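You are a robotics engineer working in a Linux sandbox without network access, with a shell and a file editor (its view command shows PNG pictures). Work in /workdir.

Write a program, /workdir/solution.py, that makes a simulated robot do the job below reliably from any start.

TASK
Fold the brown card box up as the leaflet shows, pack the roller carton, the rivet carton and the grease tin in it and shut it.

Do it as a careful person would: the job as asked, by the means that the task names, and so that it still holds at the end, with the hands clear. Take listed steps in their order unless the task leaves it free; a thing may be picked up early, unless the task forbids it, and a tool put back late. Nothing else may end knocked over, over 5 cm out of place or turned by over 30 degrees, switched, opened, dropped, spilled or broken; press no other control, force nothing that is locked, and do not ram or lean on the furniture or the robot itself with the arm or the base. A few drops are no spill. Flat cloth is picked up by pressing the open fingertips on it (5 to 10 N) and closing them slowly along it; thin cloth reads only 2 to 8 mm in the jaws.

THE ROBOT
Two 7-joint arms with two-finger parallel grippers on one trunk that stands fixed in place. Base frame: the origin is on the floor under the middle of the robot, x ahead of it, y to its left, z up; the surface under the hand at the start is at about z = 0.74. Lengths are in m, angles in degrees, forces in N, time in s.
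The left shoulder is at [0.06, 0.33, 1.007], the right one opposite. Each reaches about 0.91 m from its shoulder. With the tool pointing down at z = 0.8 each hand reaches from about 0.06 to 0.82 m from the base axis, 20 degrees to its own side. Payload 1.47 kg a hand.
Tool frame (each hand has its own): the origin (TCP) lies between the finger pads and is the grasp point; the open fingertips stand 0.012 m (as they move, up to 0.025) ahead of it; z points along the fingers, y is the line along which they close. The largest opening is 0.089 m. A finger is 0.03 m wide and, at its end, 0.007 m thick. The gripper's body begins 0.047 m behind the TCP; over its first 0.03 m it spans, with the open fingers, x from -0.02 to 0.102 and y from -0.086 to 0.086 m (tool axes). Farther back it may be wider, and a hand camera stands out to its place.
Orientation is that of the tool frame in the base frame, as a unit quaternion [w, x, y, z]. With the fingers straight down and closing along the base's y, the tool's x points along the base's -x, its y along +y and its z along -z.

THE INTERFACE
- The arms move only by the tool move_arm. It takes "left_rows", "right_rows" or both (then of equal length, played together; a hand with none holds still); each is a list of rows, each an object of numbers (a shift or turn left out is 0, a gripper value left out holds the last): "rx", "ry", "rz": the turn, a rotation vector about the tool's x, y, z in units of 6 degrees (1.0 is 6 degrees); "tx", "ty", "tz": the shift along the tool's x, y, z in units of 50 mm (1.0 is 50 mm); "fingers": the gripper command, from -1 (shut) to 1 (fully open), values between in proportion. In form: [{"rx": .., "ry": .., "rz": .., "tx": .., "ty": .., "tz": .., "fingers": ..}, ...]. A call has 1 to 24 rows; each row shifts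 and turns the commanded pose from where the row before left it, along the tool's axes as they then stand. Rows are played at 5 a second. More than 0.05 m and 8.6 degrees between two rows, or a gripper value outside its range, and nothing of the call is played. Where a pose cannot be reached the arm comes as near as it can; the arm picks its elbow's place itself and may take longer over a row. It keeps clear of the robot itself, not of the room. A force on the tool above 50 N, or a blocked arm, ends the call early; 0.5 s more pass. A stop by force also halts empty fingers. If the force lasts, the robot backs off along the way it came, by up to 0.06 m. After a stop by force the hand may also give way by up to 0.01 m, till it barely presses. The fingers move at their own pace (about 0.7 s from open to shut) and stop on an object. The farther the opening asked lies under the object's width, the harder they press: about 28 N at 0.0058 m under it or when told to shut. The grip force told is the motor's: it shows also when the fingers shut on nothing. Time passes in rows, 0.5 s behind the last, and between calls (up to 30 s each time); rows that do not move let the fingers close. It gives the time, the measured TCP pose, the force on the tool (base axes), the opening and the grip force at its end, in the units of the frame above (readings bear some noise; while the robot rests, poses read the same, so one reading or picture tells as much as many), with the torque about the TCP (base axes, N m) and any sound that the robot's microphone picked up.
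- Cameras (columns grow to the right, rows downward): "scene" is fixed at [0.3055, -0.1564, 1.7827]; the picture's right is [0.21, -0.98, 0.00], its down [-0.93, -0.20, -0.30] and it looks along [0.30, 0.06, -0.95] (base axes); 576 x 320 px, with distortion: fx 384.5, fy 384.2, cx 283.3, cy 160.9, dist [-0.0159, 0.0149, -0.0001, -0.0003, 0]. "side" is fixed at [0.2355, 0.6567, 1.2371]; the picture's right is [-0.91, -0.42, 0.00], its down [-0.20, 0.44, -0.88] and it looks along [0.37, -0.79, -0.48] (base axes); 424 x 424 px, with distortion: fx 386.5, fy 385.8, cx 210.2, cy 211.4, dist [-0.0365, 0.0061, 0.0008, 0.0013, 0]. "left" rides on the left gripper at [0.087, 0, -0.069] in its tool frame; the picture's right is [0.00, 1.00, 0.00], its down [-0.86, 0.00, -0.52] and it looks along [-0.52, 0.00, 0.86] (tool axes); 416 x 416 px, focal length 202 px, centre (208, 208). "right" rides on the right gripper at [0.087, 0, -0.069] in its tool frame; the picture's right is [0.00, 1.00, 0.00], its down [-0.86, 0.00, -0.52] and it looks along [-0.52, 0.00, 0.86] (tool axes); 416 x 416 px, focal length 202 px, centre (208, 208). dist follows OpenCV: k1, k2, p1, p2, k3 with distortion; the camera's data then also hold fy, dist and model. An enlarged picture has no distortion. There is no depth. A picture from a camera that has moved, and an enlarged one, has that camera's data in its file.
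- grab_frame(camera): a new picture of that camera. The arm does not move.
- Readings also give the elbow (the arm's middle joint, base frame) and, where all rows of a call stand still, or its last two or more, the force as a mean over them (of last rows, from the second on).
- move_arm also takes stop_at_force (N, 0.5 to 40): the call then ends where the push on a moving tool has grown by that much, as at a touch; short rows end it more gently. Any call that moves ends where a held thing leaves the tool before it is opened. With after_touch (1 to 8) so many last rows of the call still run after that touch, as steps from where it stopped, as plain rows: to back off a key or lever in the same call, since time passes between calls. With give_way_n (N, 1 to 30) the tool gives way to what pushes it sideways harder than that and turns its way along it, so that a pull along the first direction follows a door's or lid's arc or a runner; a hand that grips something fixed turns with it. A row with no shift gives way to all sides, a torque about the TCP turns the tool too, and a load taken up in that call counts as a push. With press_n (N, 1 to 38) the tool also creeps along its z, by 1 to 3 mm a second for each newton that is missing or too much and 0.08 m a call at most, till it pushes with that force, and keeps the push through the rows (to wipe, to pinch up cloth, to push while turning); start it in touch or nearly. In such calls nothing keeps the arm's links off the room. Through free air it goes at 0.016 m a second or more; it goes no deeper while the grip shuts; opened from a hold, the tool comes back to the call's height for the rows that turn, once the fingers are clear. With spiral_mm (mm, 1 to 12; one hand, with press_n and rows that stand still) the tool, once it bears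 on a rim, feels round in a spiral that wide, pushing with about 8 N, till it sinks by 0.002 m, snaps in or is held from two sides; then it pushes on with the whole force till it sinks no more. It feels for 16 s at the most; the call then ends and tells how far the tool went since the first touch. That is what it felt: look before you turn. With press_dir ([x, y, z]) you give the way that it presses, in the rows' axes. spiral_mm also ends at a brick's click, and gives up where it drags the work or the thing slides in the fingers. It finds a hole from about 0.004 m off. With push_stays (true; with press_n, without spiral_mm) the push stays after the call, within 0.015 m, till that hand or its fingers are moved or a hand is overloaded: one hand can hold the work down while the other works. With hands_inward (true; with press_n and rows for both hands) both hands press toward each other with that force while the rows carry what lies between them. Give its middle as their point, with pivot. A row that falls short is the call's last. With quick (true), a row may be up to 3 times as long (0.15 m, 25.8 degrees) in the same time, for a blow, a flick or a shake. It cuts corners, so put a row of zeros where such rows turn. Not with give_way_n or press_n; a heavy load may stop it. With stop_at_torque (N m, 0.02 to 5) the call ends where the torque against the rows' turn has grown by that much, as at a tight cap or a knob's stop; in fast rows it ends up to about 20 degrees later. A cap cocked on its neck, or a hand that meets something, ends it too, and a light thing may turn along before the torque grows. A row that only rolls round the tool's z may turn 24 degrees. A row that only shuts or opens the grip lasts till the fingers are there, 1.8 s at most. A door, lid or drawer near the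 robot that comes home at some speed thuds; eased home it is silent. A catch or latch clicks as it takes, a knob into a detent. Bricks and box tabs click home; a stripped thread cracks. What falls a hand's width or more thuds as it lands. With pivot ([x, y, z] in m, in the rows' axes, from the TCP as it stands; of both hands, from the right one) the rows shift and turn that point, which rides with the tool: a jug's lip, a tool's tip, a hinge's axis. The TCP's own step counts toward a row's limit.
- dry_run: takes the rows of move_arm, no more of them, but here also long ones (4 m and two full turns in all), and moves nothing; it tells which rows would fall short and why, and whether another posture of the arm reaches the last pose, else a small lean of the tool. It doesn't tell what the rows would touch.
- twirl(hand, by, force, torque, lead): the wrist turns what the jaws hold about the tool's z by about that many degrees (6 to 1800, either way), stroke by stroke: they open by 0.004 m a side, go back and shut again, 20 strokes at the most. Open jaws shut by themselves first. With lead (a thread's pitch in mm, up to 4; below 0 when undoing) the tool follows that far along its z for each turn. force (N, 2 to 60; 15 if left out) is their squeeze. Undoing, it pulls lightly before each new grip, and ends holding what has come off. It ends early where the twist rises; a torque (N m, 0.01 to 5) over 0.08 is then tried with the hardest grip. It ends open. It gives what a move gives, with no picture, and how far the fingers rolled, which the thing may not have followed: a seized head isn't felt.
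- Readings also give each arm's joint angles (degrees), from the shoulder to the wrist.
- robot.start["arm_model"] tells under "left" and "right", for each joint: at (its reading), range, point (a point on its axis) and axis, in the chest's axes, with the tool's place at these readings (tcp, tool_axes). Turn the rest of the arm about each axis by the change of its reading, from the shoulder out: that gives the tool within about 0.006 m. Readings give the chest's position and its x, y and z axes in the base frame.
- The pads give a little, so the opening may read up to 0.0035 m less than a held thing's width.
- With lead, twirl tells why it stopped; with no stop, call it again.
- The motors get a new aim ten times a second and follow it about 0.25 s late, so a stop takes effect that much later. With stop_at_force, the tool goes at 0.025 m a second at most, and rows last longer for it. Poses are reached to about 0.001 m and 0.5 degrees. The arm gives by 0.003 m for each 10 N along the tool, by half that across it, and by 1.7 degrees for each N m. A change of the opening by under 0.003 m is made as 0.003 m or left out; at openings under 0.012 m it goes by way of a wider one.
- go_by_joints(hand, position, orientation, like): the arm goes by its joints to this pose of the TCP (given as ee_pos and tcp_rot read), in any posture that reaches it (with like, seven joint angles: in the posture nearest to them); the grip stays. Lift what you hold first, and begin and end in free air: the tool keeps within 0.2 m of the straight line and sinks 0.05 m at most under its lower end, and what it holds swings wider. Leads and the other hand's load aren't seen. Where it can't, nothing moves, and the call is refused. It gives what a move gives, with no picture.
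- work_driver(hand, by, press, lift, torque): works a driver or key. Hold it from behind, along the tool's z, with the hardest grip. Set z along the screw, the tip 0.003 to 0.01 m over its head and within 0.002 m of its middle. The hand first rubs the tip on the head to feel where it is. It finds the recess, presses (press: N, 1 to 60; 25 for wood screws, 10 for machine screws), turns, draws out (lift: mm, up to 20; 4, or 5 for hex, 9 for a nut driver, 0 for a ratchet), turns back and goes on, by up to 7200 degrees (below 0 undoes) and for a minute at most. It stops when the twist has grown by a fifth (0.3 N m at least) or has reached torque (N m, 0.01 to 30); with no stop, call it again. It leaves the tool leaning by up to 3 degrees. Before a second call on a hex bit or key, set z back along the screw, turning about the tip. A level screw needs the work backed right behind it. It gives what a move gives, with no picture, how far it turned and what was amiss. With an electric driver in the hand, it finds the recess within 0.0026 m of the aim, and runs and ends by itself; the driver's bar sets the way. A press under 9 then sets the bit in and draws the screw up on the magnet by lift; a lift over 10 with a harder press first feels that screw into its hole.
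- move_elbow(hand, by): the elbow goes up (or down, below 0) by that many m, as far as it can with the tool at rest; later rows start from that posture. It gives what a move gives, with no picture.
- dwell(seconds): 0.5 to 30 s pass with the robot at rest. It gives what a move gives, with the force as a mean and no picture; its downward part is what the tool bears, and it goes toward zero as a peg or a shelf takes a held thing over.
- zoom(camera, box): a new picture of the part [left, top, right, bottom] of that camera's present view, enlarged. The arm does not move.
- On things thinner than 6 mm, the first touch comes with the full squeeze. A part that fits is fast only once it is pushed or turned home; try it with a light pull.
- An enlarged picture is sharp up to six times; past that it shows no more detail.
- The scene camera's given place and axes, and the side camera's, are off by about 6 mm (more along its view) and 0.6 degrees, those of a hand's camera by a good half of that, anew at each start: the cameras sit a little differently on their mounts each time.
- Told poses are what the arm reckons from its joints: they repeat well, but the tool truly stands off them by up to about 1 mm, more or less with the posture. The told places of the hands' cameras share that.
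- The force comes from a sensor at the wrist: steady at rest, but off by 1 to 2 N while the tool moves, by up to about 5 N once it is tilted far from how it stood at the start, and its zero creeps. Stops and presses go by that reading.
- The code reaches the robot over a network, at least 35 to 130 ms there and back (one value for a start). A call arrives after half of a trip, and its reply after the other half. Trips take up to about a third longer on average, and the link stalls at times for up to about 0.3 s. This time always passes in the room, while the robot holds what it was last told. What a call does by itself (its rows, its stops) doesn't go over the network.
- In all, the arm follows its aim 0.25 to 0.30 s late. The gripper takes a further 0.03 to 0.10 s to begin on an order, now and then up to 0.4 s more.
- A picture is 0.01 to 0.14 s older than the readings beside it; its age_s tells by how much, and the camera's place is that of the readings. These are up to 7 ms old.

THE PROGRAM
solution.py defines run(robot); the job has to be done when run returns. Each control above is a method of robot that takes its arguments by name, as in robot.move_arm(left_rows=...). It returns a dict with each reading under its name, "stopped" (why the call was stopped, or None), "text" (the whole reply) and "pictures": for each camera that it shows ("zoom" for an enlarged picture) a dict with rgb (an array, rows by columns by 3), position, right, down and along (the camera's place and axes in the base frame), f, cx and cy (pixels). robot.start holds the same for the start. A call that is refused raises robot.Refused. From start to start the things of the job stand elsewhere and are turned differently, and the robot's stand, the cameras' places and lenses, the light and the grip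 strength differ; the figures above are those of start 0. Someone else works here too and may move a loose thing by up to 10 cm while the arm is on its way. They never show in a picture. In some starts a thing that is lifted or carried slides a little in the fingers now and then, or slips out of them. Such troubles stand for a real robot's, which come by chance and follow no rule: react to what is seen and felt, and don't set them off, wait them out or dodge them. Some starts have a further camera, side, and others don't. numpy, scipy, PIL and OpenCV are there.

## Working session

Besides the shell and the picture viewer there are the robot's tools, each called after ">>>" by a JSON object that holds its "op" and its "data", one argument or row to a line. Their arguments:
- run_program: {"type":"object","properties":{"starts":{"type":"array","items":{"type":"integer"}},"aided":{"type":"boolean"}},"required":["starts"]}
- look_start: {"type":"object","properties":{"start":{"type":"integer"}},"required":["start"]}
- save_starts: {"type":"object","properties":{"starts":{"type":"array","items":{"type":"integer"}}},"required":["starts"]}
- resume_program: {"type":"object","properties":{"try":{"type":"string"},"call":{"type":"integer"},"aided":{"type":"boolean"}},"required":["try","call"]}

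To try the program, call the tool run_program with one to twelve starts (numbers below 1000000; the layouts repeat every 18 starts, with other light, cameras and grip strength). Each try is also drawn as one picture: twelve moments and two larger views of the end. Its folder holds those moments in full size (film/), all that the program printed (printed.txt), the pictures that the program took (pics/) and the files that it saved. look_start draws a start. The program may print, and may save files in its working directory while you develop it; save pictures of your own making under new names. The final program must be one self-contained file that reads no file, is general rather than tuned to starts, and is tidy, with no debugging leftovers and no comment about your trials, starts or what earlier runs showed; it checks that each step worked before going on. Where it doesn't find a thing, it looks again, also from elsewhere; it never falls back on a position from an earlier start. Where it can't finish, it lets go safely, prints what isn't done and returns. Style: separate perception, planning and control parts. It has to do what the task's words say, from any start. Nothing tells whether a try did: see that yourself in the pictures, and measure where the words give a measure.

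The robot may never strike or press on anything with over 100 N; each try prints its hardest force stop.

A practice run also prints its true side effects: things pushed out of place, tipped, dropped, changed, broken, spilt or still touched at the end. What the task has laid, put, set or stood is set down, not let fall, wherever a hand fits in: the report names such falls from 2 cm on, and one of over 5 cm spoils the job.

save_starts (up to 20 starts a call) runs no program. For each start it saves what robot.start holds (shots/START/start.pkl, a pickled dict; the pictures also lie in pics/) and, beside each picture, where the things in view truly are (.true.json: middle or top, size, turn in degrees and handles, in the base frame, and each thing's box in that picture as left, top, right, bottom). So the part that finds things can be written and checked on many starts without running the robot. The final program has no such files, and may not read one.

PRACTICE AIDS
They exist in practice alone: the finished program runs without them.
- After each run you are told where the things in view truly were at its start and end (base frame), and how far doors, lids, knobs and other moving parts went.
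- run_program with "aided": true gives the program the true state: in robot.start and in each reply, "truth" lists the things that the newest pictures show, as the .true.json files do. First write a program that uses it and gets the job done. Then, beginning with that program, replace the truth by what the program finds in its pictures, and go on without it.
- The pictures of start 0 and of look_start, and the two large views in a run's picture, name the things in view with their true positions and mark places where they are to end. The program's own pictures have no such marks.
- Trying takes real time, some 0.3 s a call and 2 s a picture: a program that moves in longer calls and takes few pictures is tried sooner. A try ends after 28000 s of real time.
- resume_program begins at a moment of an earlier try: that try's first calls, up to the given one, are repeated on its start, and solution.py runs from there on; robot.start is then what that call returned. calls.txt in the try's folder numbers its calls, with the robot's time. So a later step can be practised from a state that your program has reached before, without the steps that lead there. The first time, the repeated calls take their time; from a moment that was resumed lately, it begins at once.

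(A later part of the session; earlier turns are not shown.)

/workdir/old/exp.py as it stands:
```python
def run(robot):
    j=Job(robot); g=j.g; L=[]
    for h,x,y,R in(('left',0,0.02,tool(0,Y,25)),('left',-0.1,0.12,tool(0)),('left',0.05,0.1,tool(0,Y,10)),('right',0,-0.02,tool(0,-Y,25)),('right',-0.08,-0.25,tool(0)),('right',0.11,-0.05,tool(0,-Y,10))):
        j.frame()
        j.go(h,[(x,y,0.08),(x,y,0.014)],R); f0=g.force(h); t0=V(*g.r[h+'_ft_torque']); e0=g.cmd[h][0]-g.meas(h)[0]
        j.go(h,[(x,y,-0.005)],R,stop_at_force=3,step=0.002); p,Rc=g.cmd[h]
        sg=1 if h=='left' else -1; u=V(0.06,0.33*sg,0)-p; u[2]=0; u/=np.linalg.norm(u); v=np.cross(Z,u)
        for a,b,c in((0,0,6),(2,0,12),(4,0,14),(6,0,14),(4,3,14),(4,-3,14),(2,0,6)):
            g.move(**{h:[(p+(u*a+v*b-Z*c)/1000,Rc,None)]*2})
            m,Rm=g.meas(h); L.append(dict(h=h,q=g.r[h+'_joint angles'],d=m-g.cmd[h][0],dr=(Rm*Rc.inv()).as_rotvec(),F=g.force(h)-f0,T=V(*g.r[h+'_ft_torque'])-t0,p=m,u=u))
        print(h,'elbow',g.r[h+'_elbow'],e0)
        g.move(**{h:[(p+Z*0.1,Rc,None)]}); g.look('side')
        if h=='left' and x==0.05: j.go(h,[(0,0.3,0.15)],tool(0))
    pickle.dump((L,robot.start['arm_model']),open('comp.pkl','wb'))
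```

View /workdir/runs/047_start15/film.png

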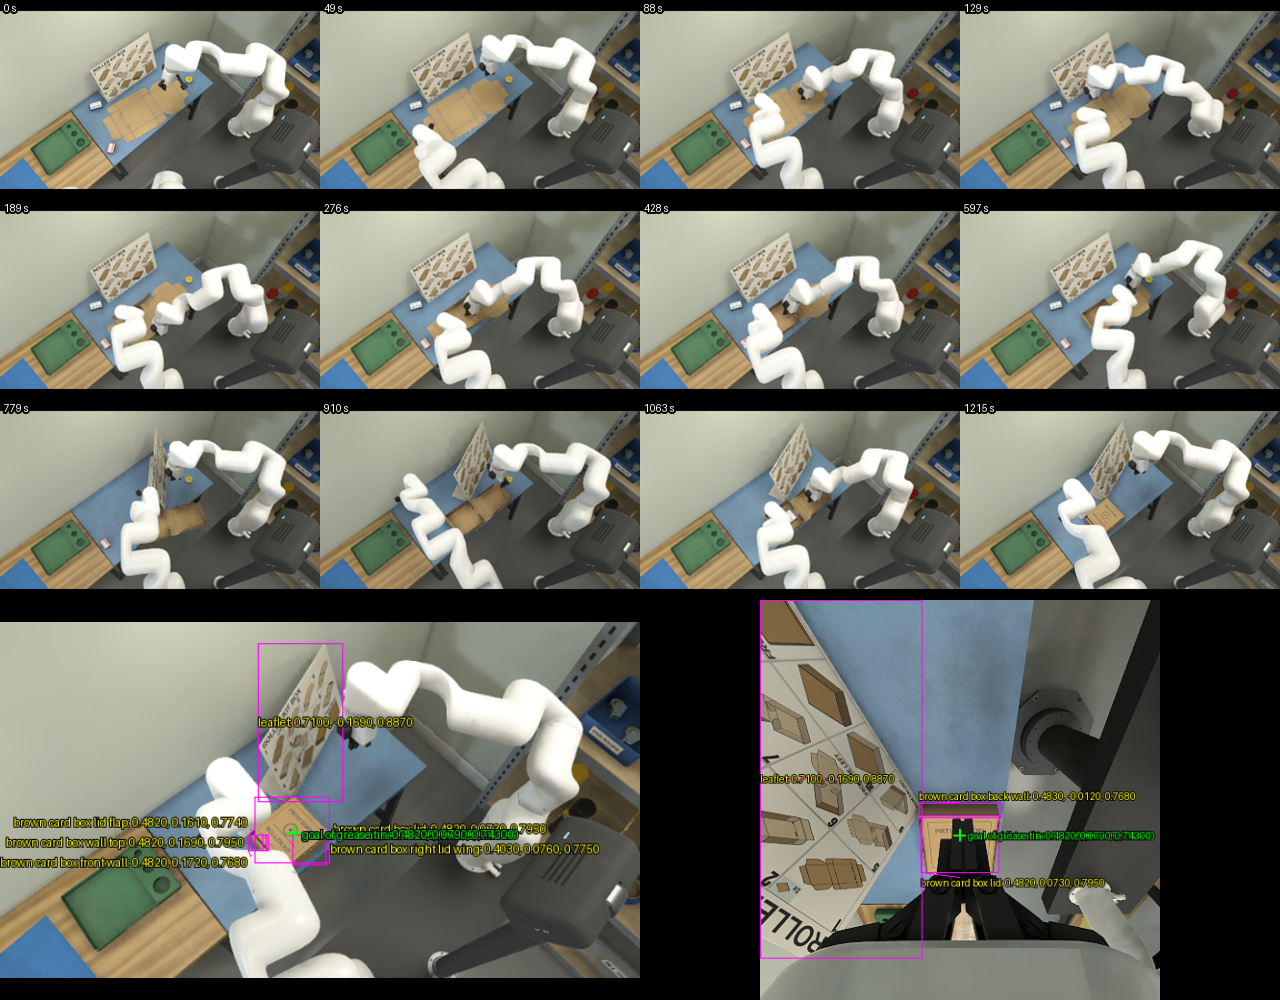

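```bash
cd /workdir; wc -l src/*.py dev.py; cat mk.sh
```

```text
  196 src/1_base.py
  246 src/2_perception.py
  238 src/3_planning.py
  168 src/4_control.py
  622 src/5_skills.py
   44 src/6_job.py
   63 dev.py
 1577 total
cat src/[1-6]_*.py dev.py exp.py > solution.py; python3 -m py_compile solution.py
```

```bash
cd /workdir; cat src/1_base.py src/3_planning.py
```

```text
"""Folds a card box from its flat blank, packs three things in it and shuts it.

Lengths are in mm, angles in degrees, forces in N. World axes are those of the robot's base, with z = 0 on the table.
The box's own frame lies in the middle of its floor: Y points to the front wall, X to the far side.
"""
import re

import cv2
import numpy as np
from scipy import ndimage
from scipy.optimize import least_squares
from scipy.spatial.transform import Rotation as Rot

# ---------------------------------------------------------------------------------------------------------------------
# Geometry
# ---------------------------------------------------------------------------------------------------------------------

TABLE_TOP = np.array([0, 0, 0.74])
X, Y, Z = np.eye(3)


class Trouble(Exception):
    """A step did not go as planned."""


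def vec(*values):
    return np.array(values, float)


def unit(a):
    return a / np.linalg.norm(a, axis=-1, keepdims=True)


def sind(angle):
    return np.sin(np.radians(angle))


def cosd(angle):
    return np.cos(np.radians(angle))


def wrap(angle, period=360):
    return (angle + period / 2) % period - period / 2


def ramp(value, low, high):
    return np.clip((value - low) / (high - low), 0, 1)


def in_mm(position):
    return (np.array(position) - TABLE_TOP) * 1000


def yawed(angle):
    return Rot.from_euler('z', angle, degrees=True)


class Frame:
    """A place (or an array of places) and a heading on the table."""

    def __init__(self, x, y, yaw=0.0):
        self.x, self.y, self.yaw = x, y, yaw
        self.origin = np.stack([x, y, 0.0 * x], -1)
        self.axes = np.array([[cosd(yaw), -sind(yaw), 0], [sind(yaw), cosd(yaw), 0], [0, 0, 1]])

    def world(self, points):
        return self.origin + np.asarray(points, float) @ self.axes.T

    def local(self, points):
        return (points - self.origin) @ self.axes

    def towards(self, other, share):
        return Frame(self.x + share * (other.x - self.x), self.y + share * (other.y - self.y),
                     self.yaw + share * wrap(other.yaw - self.yaw))

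    def distance(self, other):
        return np.hypot(other.x - self.x, other.y - self.y)


class Panel:
    """A convex piece of card, drawn in the flat blank, that folds up about a crease of its parent."""

    HALF = 1.5

    def __init__(self, parent, hinge, out, outline):
        self.parent, self.hinge, self.out = parent, vec(*hinge, self.HALF), out
        self.corners = np.array([(x, y, self.HALF) for x, y in outline], float)
        sides = np.roll(self.corners, -1, 0) - self.corners
        normals = unit(np.cross(sides, Z))
        normals *= np.sign(np.sum(normals * (self.corners - self.corners.mean(0)), 1))[:, None]
        self.normals = np.vstack([normals, Z, -Z])
        self.limits = np.r_[np.sum(normals * self.corners, 1), 2 * self.HALF, 0]
        marks = [(corner + side * share + face * self.HALF * Z, unit(side))
                 for corner, side in zip(self.corners, sides) for face in (1, -1)
                 for count in [int(np.linalg.norm(side) // 7)] for share in (np.arange(count) + 0.5) / max(count, 1)]
        self.marks, self.tangents = map(np.array, zip(*marks))


def draw_blank():
    def both(half):
        return half + [(-x, y) for x, y in half[::-1]]

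    panels = {
        'floor': Panel(None, (0, 0), Y, both([(86.6, -91.7), (86.6, 91.7)])),
        'front wall': Panel('floor', (0, 91.7), Y, both([(87.5, 91.7), (87.5, 144.6)])),
        'wall top': Panel('front wall', (0, 144.6), Y, both([(85, 144.6), (85, 151.2)])),
        'inner wall': Panel('wall top', (0, 151.2), Y, both([(83.7, 151.2), (80.8, 202.2)])),
        'back wall': Panel('floor', (0, -91.7), -Y, both([(85, -91.7), (85, -144.6)])),
        'lid': Panel('back wall', (0, -144.6), -Y, both([(82, -144.6), (82, -317.5)])),
        'flap': Panel('lid', (0, -317.5), -Y, both([(77.5, -317.5), (65.5, -363)])),
    }
    ear = [(88.5, 88.3), (137.6, 88.3), (137.6, 128), (127.5, 148), (88.5, 148)]
    wing = [(82, -151), (97, -157.5), (109.5, -169.5), (119.5, -185), (127, -203), (127, -294), (82, -312.5)]
    tab = [(28, 202.2), (65, 202.2), (65, 205), (28, 205)]
    for side, sx in (('far', 1), ('near', -1)):
        def placed(outline, sy=1):
            return [(sx * x, sy * y) for x, y in outline]

        wall = [(86.6, -88.3), (139.6, -88.3), (139.6, 88.3), (86.6, 88.3)]
        panels[f'{side} side'] = Panel('floor', (sx * 86.6, 0), sx * X, placed(wall))
        panels[f'{side} front ear'] = Panel(f'{side} side', (0, 88.3), Y, placed(ear))
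        panels[f'{side} back ear'] = Panel(f'{side} side', (0, -88.3), -Y, placed(ear, -1))
        panels[f'{side} wing'] = Panel('lid', (sx * 82, 0), sx * X, placed(wing))
        panels[f'{side} tab'] = Panel('inner wall', (0, 202.2), Y, placed(tab))
    return panels


PANELS = draw_blank()


class Box(Frame):
    """Where the box lies and how far each panel is folded."""

    def __init__(self, x, y, yaw, folds=None):
        super().__init__(x, y, yaw)
        self.folds = {name: 0.0 for name in PANELS} | (folds or {})
        self.placed = {None: (self.axes, self.origin)}
        for name, panel in PANELS.items():
            axes, origin = self.placed[panel.parent]
            turn = cv2.Rodrigues(vec(panel.out[1], -panel.out[0], 0) * np.radians(self.folds[name]))[0]
            self.placed[name] = axes @ turn, origin + axes @ (panel.hinge - turn @ panel.hinge)

    def values(self):
        return {'x': self.x, 'y': self.y, 'yaw': self.yaw} | self.folds

    def having(self, changes):
        values = self.values() | changes
        return Box(values.pop('x'), values.pop('y'), values.pop('yaw'), values)

    def moved_to(self, frame):
        return Box(frame.x, frame.y, frame.yaw, self.folds)

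    def corners(self, name):
        """The corners of a panel, in the box's frame."""
        axes, origin = self.placed[name]
        return self.local(PANELS[name].corners @ axes.T + origin)

    def marks(self, ahead=0.0):
        """Points along all edges of all panels."""
        return np.vstack([(panel.marks + ahead * panel.tangents) @ self.placed[name][0].T + self.placed[name][1]
                          for name, panel in PANELS.items()])

    def covers(self, eye, rays):
        """Which rays from the eye meet card."""
        hit = np.zeros(len(rays), bool)
        for name, panel in PANELS.items():
            axes, origin = self.placed[name]
            normals = panel.normals @ axes.T
            rates = normals @ rays.T + 1e-12
            ranges = (panel.limits - normals @ (eye - origin))[:, None] / rates
            hit |= np.where(rates < 0, ranges, 0).max(0) < np.where(rates > 0, ranges, np.inf).min(0)
        return hit


class Item:
    """A thing to pack: its size, its place in the box, and the looks of its top.

    Each look gives the size and colour of a patch, the colour round it, and the least match that counts.
    """

    def __init__(self, size, berth, *looks):
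        self.length, self.width, self.height = size
        self.berth, self.looks, self.round = vec(*berth), looks, self.length == self.width
        rim = np.array([(cosd(angle), sind(angle), 0) for angle in range(0, 360, 15)])
        self.rim = (rim if self.round else rim / abs(rim).max(1, keepdims=True)) * size / 2

    def within(self, x, y, length, width):
        return np.hypot(x, y) < length / 2 if self.round else (abs(x) < length / 2) & (abs(y) < width / 2)


ITEMS = {
    'roller carton': Item((80, 50, 20), (0, -45, 3), ((71, 41), 'white', 'blue', 0.55)),
    'rivet carton': Item((60, 40, 17), (-36, 32, 3), ((52, 32), 'white', 'red', 0.45)),
    'grease tin': Item((50, 50, 17), (41, 28, 3), ((45, 45), 'yellow', 'not yellow', 0.42),
                       ((50, 50), 'warm', 'blue', 0.46)),
}


# ---------------------------------------------------------------------------------------------------------------------
# Planning: poses of the hands
# ---------------------------------------------------------------------------------------------------------------------

HANDS = ('left', 'right')
SIGN = {'left': 1, 'right': -1}
OTHER = {'left': 'right', 'right': 'left'}
SHOULDERS = {hand: vec(60, 330 * SIGN[hand], 267) for hand in HANDS}
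NEAREST, FARTHEST = 270, 685
WRIST = 270
OPEN = 88.9
FINGERTIPS = np.array([(a * x, b * y, z) for x, y, z in ((12.5, 6, 0), (15.5, 6, -4), (8, 12.5, -10))
                       for a in (1, -1) for b in (1, -1)])


def heading(direction):
    return np.degrees(np.arctan2(direction[1], direction[0]))


def leant(R, way, lean):
    return Rot.from_rotvec(np.cross(Z, way) * np.radians(lean)) * R


def tool(camera, way=X, lean=0):
    """Fingers down, the camera on the side given, the wrist leaning the way given."""
    return leant(Rot.from_matrix(np.array([camera, np.cross(camera, Z), -Z]).T), way, lean)


def aslant(hand, lean):
    """Camera and wrist toward the hand's own side, which leaves room for the other hand."""
    return tool(SIGN[hand] * Y, SIGN[hand] * Y, lean)


def eased(hand, frame, tip, R):
    """The orientation, leant toward the shoulder where the arm would else be overstretched."""
    back = frame.local(SHOULDERS[hand]) - (tip - WRIST * R.apply(Z))
    excess = max(0, np.linalg.norm(back) - FARTHEST)
    return leant(R, unit(back * [1, 1, 0]), min(30, np.degrees(excess / WRIST)))


def tip_ahead(width):
    """How far the fingertips stand ahead of the TCP."""
    return np.sqrt(55 ** 2 - (35.465 - (OPEN - width) / 2) ** 2) - 29.9


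def lowest(R):
    return R.apply(FINGERTIPS)[:, 2].min()


def pose_in(frame, tip, R, width=0.0, across=0.0):
    """The pose that puts the fingertips (or the point so far across from their middle) at a place in the frame."""
    return frame.world(np.asarray(tip, float) - R.apply([0, across, tip_ahead(width)])), yawed(frame.yaw) * R, width


def spoke(out, angle):
    """The direction of a panel that lay along out and is folded up by the angle."""
    return out * cosd(angle) + Z * sind(angle)


def behind(root, out, angle, length, R, depth, clear=0, fingers=FINGERTIPS):
    """Where the fingertips go to bear on the outer face of a raised panel, reaching so deep past its edge."""
    shape, along, outside = R.apply(fingers), np.cross(out, Z), spoke(out, angle - 90)
    edge = root + Panel.HALF * outside + length * spoke(out, angle)
    up = unit(np.cross(along, np.cross(R.apply(-Z), along)))
    if up @ outside < 0:
        flank = unit(out - up * (out @ up))
        tip = edge - up * (depth + (shape @ up).min()) - flank * (shape @ flank).min()
    else:
        tip = edge - depth * spoke(out, angle) - shape[np.argmin(shape @ outside)]
        tip -= along * ((tip - root) @ along)
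    tip += out * clear
    tip[2] = max(tip[2], 2 - shape[:, 2].min())
    return tip


def lid_pose(box, angle, clear=0):
    """The right finger behind the lid, as that swings up with the back wall (to 90) and then down on the box (180)."""
    R = aslant('right', np.interp(angle, [25, 80], [25, 12]))
    root, length = (vec(0, -91.7, 1.5), 225.8) if angle < 90 else (vec(0, -91.7, 54.4), 172.9)
    return pose_in(box, behind(root, -Y, angle, length, R, np.interp(angle, [110, 150], [25, 60]), clear), R)


# ---------------------------------------------------------------------------------------------------------------------
# Planning: where the box has to lie, and how things are carried
# ---------------------------------------------------------------------------------------------------------------------

def on_table(*points):
    return np.array([(x, y, 0) for x, y in points], float)


def block(xs, ys, zs=(-99, 99)):
    return np.array([(min(values), max(values)) for values in (xs, ys, zs)], float).T


def clearance(points, blocks):
    """How far the points stay off the blocks."""
    low, high = np.moveaxis(np.asarray(blocks), 1, 0)
    return np.maximum(low - points[..., None, :], points[..., None, :] - high).max(-1).min((-1, -2))


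def reach_slack(table, hand, wrists):
    """By how much the wrists stay within the arm's reach and short of the shelves at the table's right end."""
    distance = np.linalg.norm((wrists - SHOULDERS[hand])[..., :2], axis=-1)
    return np.min([distance - NEAREST, FARTHEST - distance, wrists[..., 1] - table.right + 30], 0).min(-1)


def table_slack(table, points):
    x, y = points[..., 0], points[..., 1]
    return np.min([x - table.front, table.back(y) - x, y - table.right, table.left - y], 0).min(-1)


class Needs:
    """What a step asks of the box's place. All points are given in the box's frame.

    left, right: where the wrists go; room: what has to be free of items; spots: what has to be over the free table;
    edge: a point of the card's near edge, which has to lie well on the table or well over its edge.
    """

    def __init__(self, left, right, room, spots=(), edge=None):
        self.wrists = {'left': on_table(*left), 'right': on_table(*right)}
        self.room, self.edge = [room], edge
        self.spots = on_table((-50, 90), (-50, -250), *spots)

    def slack(self, table, frame):
        slacks = [reach_slack(table, hand, frame.world(self.wrists[hand])) for hand in HANDS]
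        slacks.append(table_slack(table, frame.world(self.spots)))
        if self.edge:
            inside = frame.world(on_table(self.edge))[..., 0, 0] - table.front
            slacks.append(np.maximum(inside - 20, -10 - inside))
        return np.min(slacks, 0)


def footprint(box):
    return [block(*box.corners(name).T[:2]) for name in PANELS]


def leeway(box, goal, needs, rim):
    """How far an item's rim stays off the box on its way to the goal, and off the room that is needed there."""
    blocks = footprint(box)
    margin = np.minimum(4, clearance(box.local(rim), blocks) - 5)
    return np.min([clearance(goal.local(rim), needs.room)] +
                  [clearance(box.towards(goal, share).local(rim), blocks) - margin for share in (0.25, 0.5, 0.75, 1)], 0)


def plan_place(table, box, items, coming):
    """Where the box should lie for the first of the coming needs, and for as many more as can be.

    Gives that frame (None if the box lies well) and the names of the items that are in the way.
    """
    rims = {name: frame.world(ITEMS[name].rim) for name, frame in items.items() if not packed(box, name, frame)}
    if abs(box.yaw) < 12 and coming[0].slack(table, box) >= 0 and all(
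            clearance(box.local(rim), coming[0].room) >= 0 for rim in rims.values()):
        return None, []
    x, y = np.mgrid[table.front + 50:table.front + 220:4, table.right + 330:table.left - 90:6].reshape(2, -1, 1)
    goals = Frame(x, y)
    slacks = np.array([needs.slack(table, goals) for needs in coming])
    leeways = {name: leeway(box, goals, coming[0], rim) for name, rim in rims.items()}
    merit = 40 * np.minimum(slacks[0], 6) + slacks[:3].min(0).clip(0, 20) - 0.1 * box.distance(goals)[:, 0]
    fitting = slacks > 6
    for name, free in leeways.items():
        merit += np.where(free < 4, -120, np.minimum(free, 15))
        fitting &= (free < 4) | np.array([clearance(goals.local(rims[name]), needs.room) > 4 for needs in coming])
    merit += 25 * np.cumprod(fitting, 0).sum(0)
    best = merit.argmax()
    return Frame(x[best, 0], y[best, 0]), [name for name, free in leeways.items() if free[best] < 4]


def packed(box, name, frame):
    """Whether the item lies within the walls."""
    return bool(np.all(abs(box.local(frame.world(ITEMS[name].rim))) < 86))


def hand_blocks(opening):
    """Blocks round the fingers, knuckles, body and camera, in the tool's axes from the middle of the fingertips."""
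    half = opening / 2
    return [block((-16, 16), (-half - 13, half + 13), (-42, 0)), block((-16, 16), (-half - 24, half + 24), (-55, -42)),
            block((-20, 20), (-half - 41, half + 41), (-100, -55)), block((-37, 37), (-51, 51), (-260, -66)),
            block((37, 110), (-30, 30), (-130, -86))]


class Grip:
    """How a hand takes an item: the frame is the item's, turned so that the camera is on its X side."""

    def __init__(self, hand, frame, span, lean):
        self.hand, self.frame, self.span, self.R = hand, frame, span, tool(X, -X, lean)
        self.opening, self.tip = min(span + 18, OPEN), (4 - lowest(self.R)) * Z

    def pose(self, frame, height):
        return pose_in(frame, self.tip + height * Z, self.R, self.span)[:2] + (None,)

    def slack(self, table, frame, obstacles):
        reach = reach_slack(table, self.hand, frame.world([self.tip - WRIST * self.R.apply(Z)]))
        return min(reach, clearance(self.R.inv().apply(frame.local(obstacles) - self.tip), hand_blocks(self.opening)))


def obstacles_for(name, table, box, items):
    """Points on the box, on the other items and on what stands at the back of the table."""
    rims = [frame.world(ITEMS[other].rim + ITEMS[other].height * Z) for other, frame in items.items() if other != name]
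    ys = table.ys[::3]
    backdrop = [np.c_[table.back(ys) + 0.2 * z, ys, np.full(len(ys), z)] for z in range(0, 240, 30)]
    return np.vstack([box.marks(), *rims, *backdrop])


def plan_grip(name, table, box, items, lengthwise=False):
    """The grip with the most room, across the item's width or, if allowed, its length. Gives it and its slack."""
    item, frame, obstacles = ITEMS[name], items[name], obstacles_for(name, table, box, items)
    best = (-np.inf, None, None)
    for turn in range(0, 360, 15 if item.round else 90 if lengthwise else 180):
        turned = Frame(frame.x, frame.y, wrap(frame.yaw + turn))
        span = item.length if turn % 180 else item.width
        for hand in HANDS:
            for lean in (0, 8, 16, 24) if abs(turned.yaw) < 120 else ():
                grip = Grip(hand, turned, span, lean)
                slack = grip.slack(table, turned, obstacles)
                merit = (min(slack, 15) - 0.15 * lean - 0.02 * abs(turned.yaw) - 0.15 * (span - item.width)
                         + 0.02 * SIGN[hand] * (frame.y - box.y))
                best = max(best, (merit, grip, slack), key=lambda choice: choice[0])
    return best[1:]


def plan_aside(name, grip, table, box, items, goal, needs):
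    """A free place for the item, off the box's way to its goal and easy to reach. Gives the grip's frame there."""
    item, obstacles = ITEMS[name], obstacles_for(name, table, box, items)
    x, y = np.mgrid[table.front + 40:table.front + 400:10, table.right + 30:table.left:10].reshape(2, -1, 1)
    rims = Frame(x, y).world(item.rim)
    free = np.minimum(leeway(box, goal, needs, rims), clearance(box.local(rims), footprint(box)))
    merit = np.minimum(table_slack(table, rims), 15) + np.minimum(free, 30) - 0.03 * items[name].distance(Frame(x, y))[:, 0]
    next_grip = Grip(grip.hand, None, item.width, 0)
    for index in np.argsort(-merit):
        place = Frame(x[index, 0], y[index, 0])
        turned = Frame(place.x, place.y, 0 if grip.span == item.width else 90 * SIGN[grip.hand])
        if (free[index] > 6 and table_slack(table, rims[index]) > 0
                and clearance(place.local(obstacles), [block((-55, 55), (-40, 40))]) > 0
                and min(grip.slack(table, turned, obstacles), next_grip.slack(table, place, obstacles)) > 10):
            return turned
    raise Trouble(f'there is no free place for the {name}')
```

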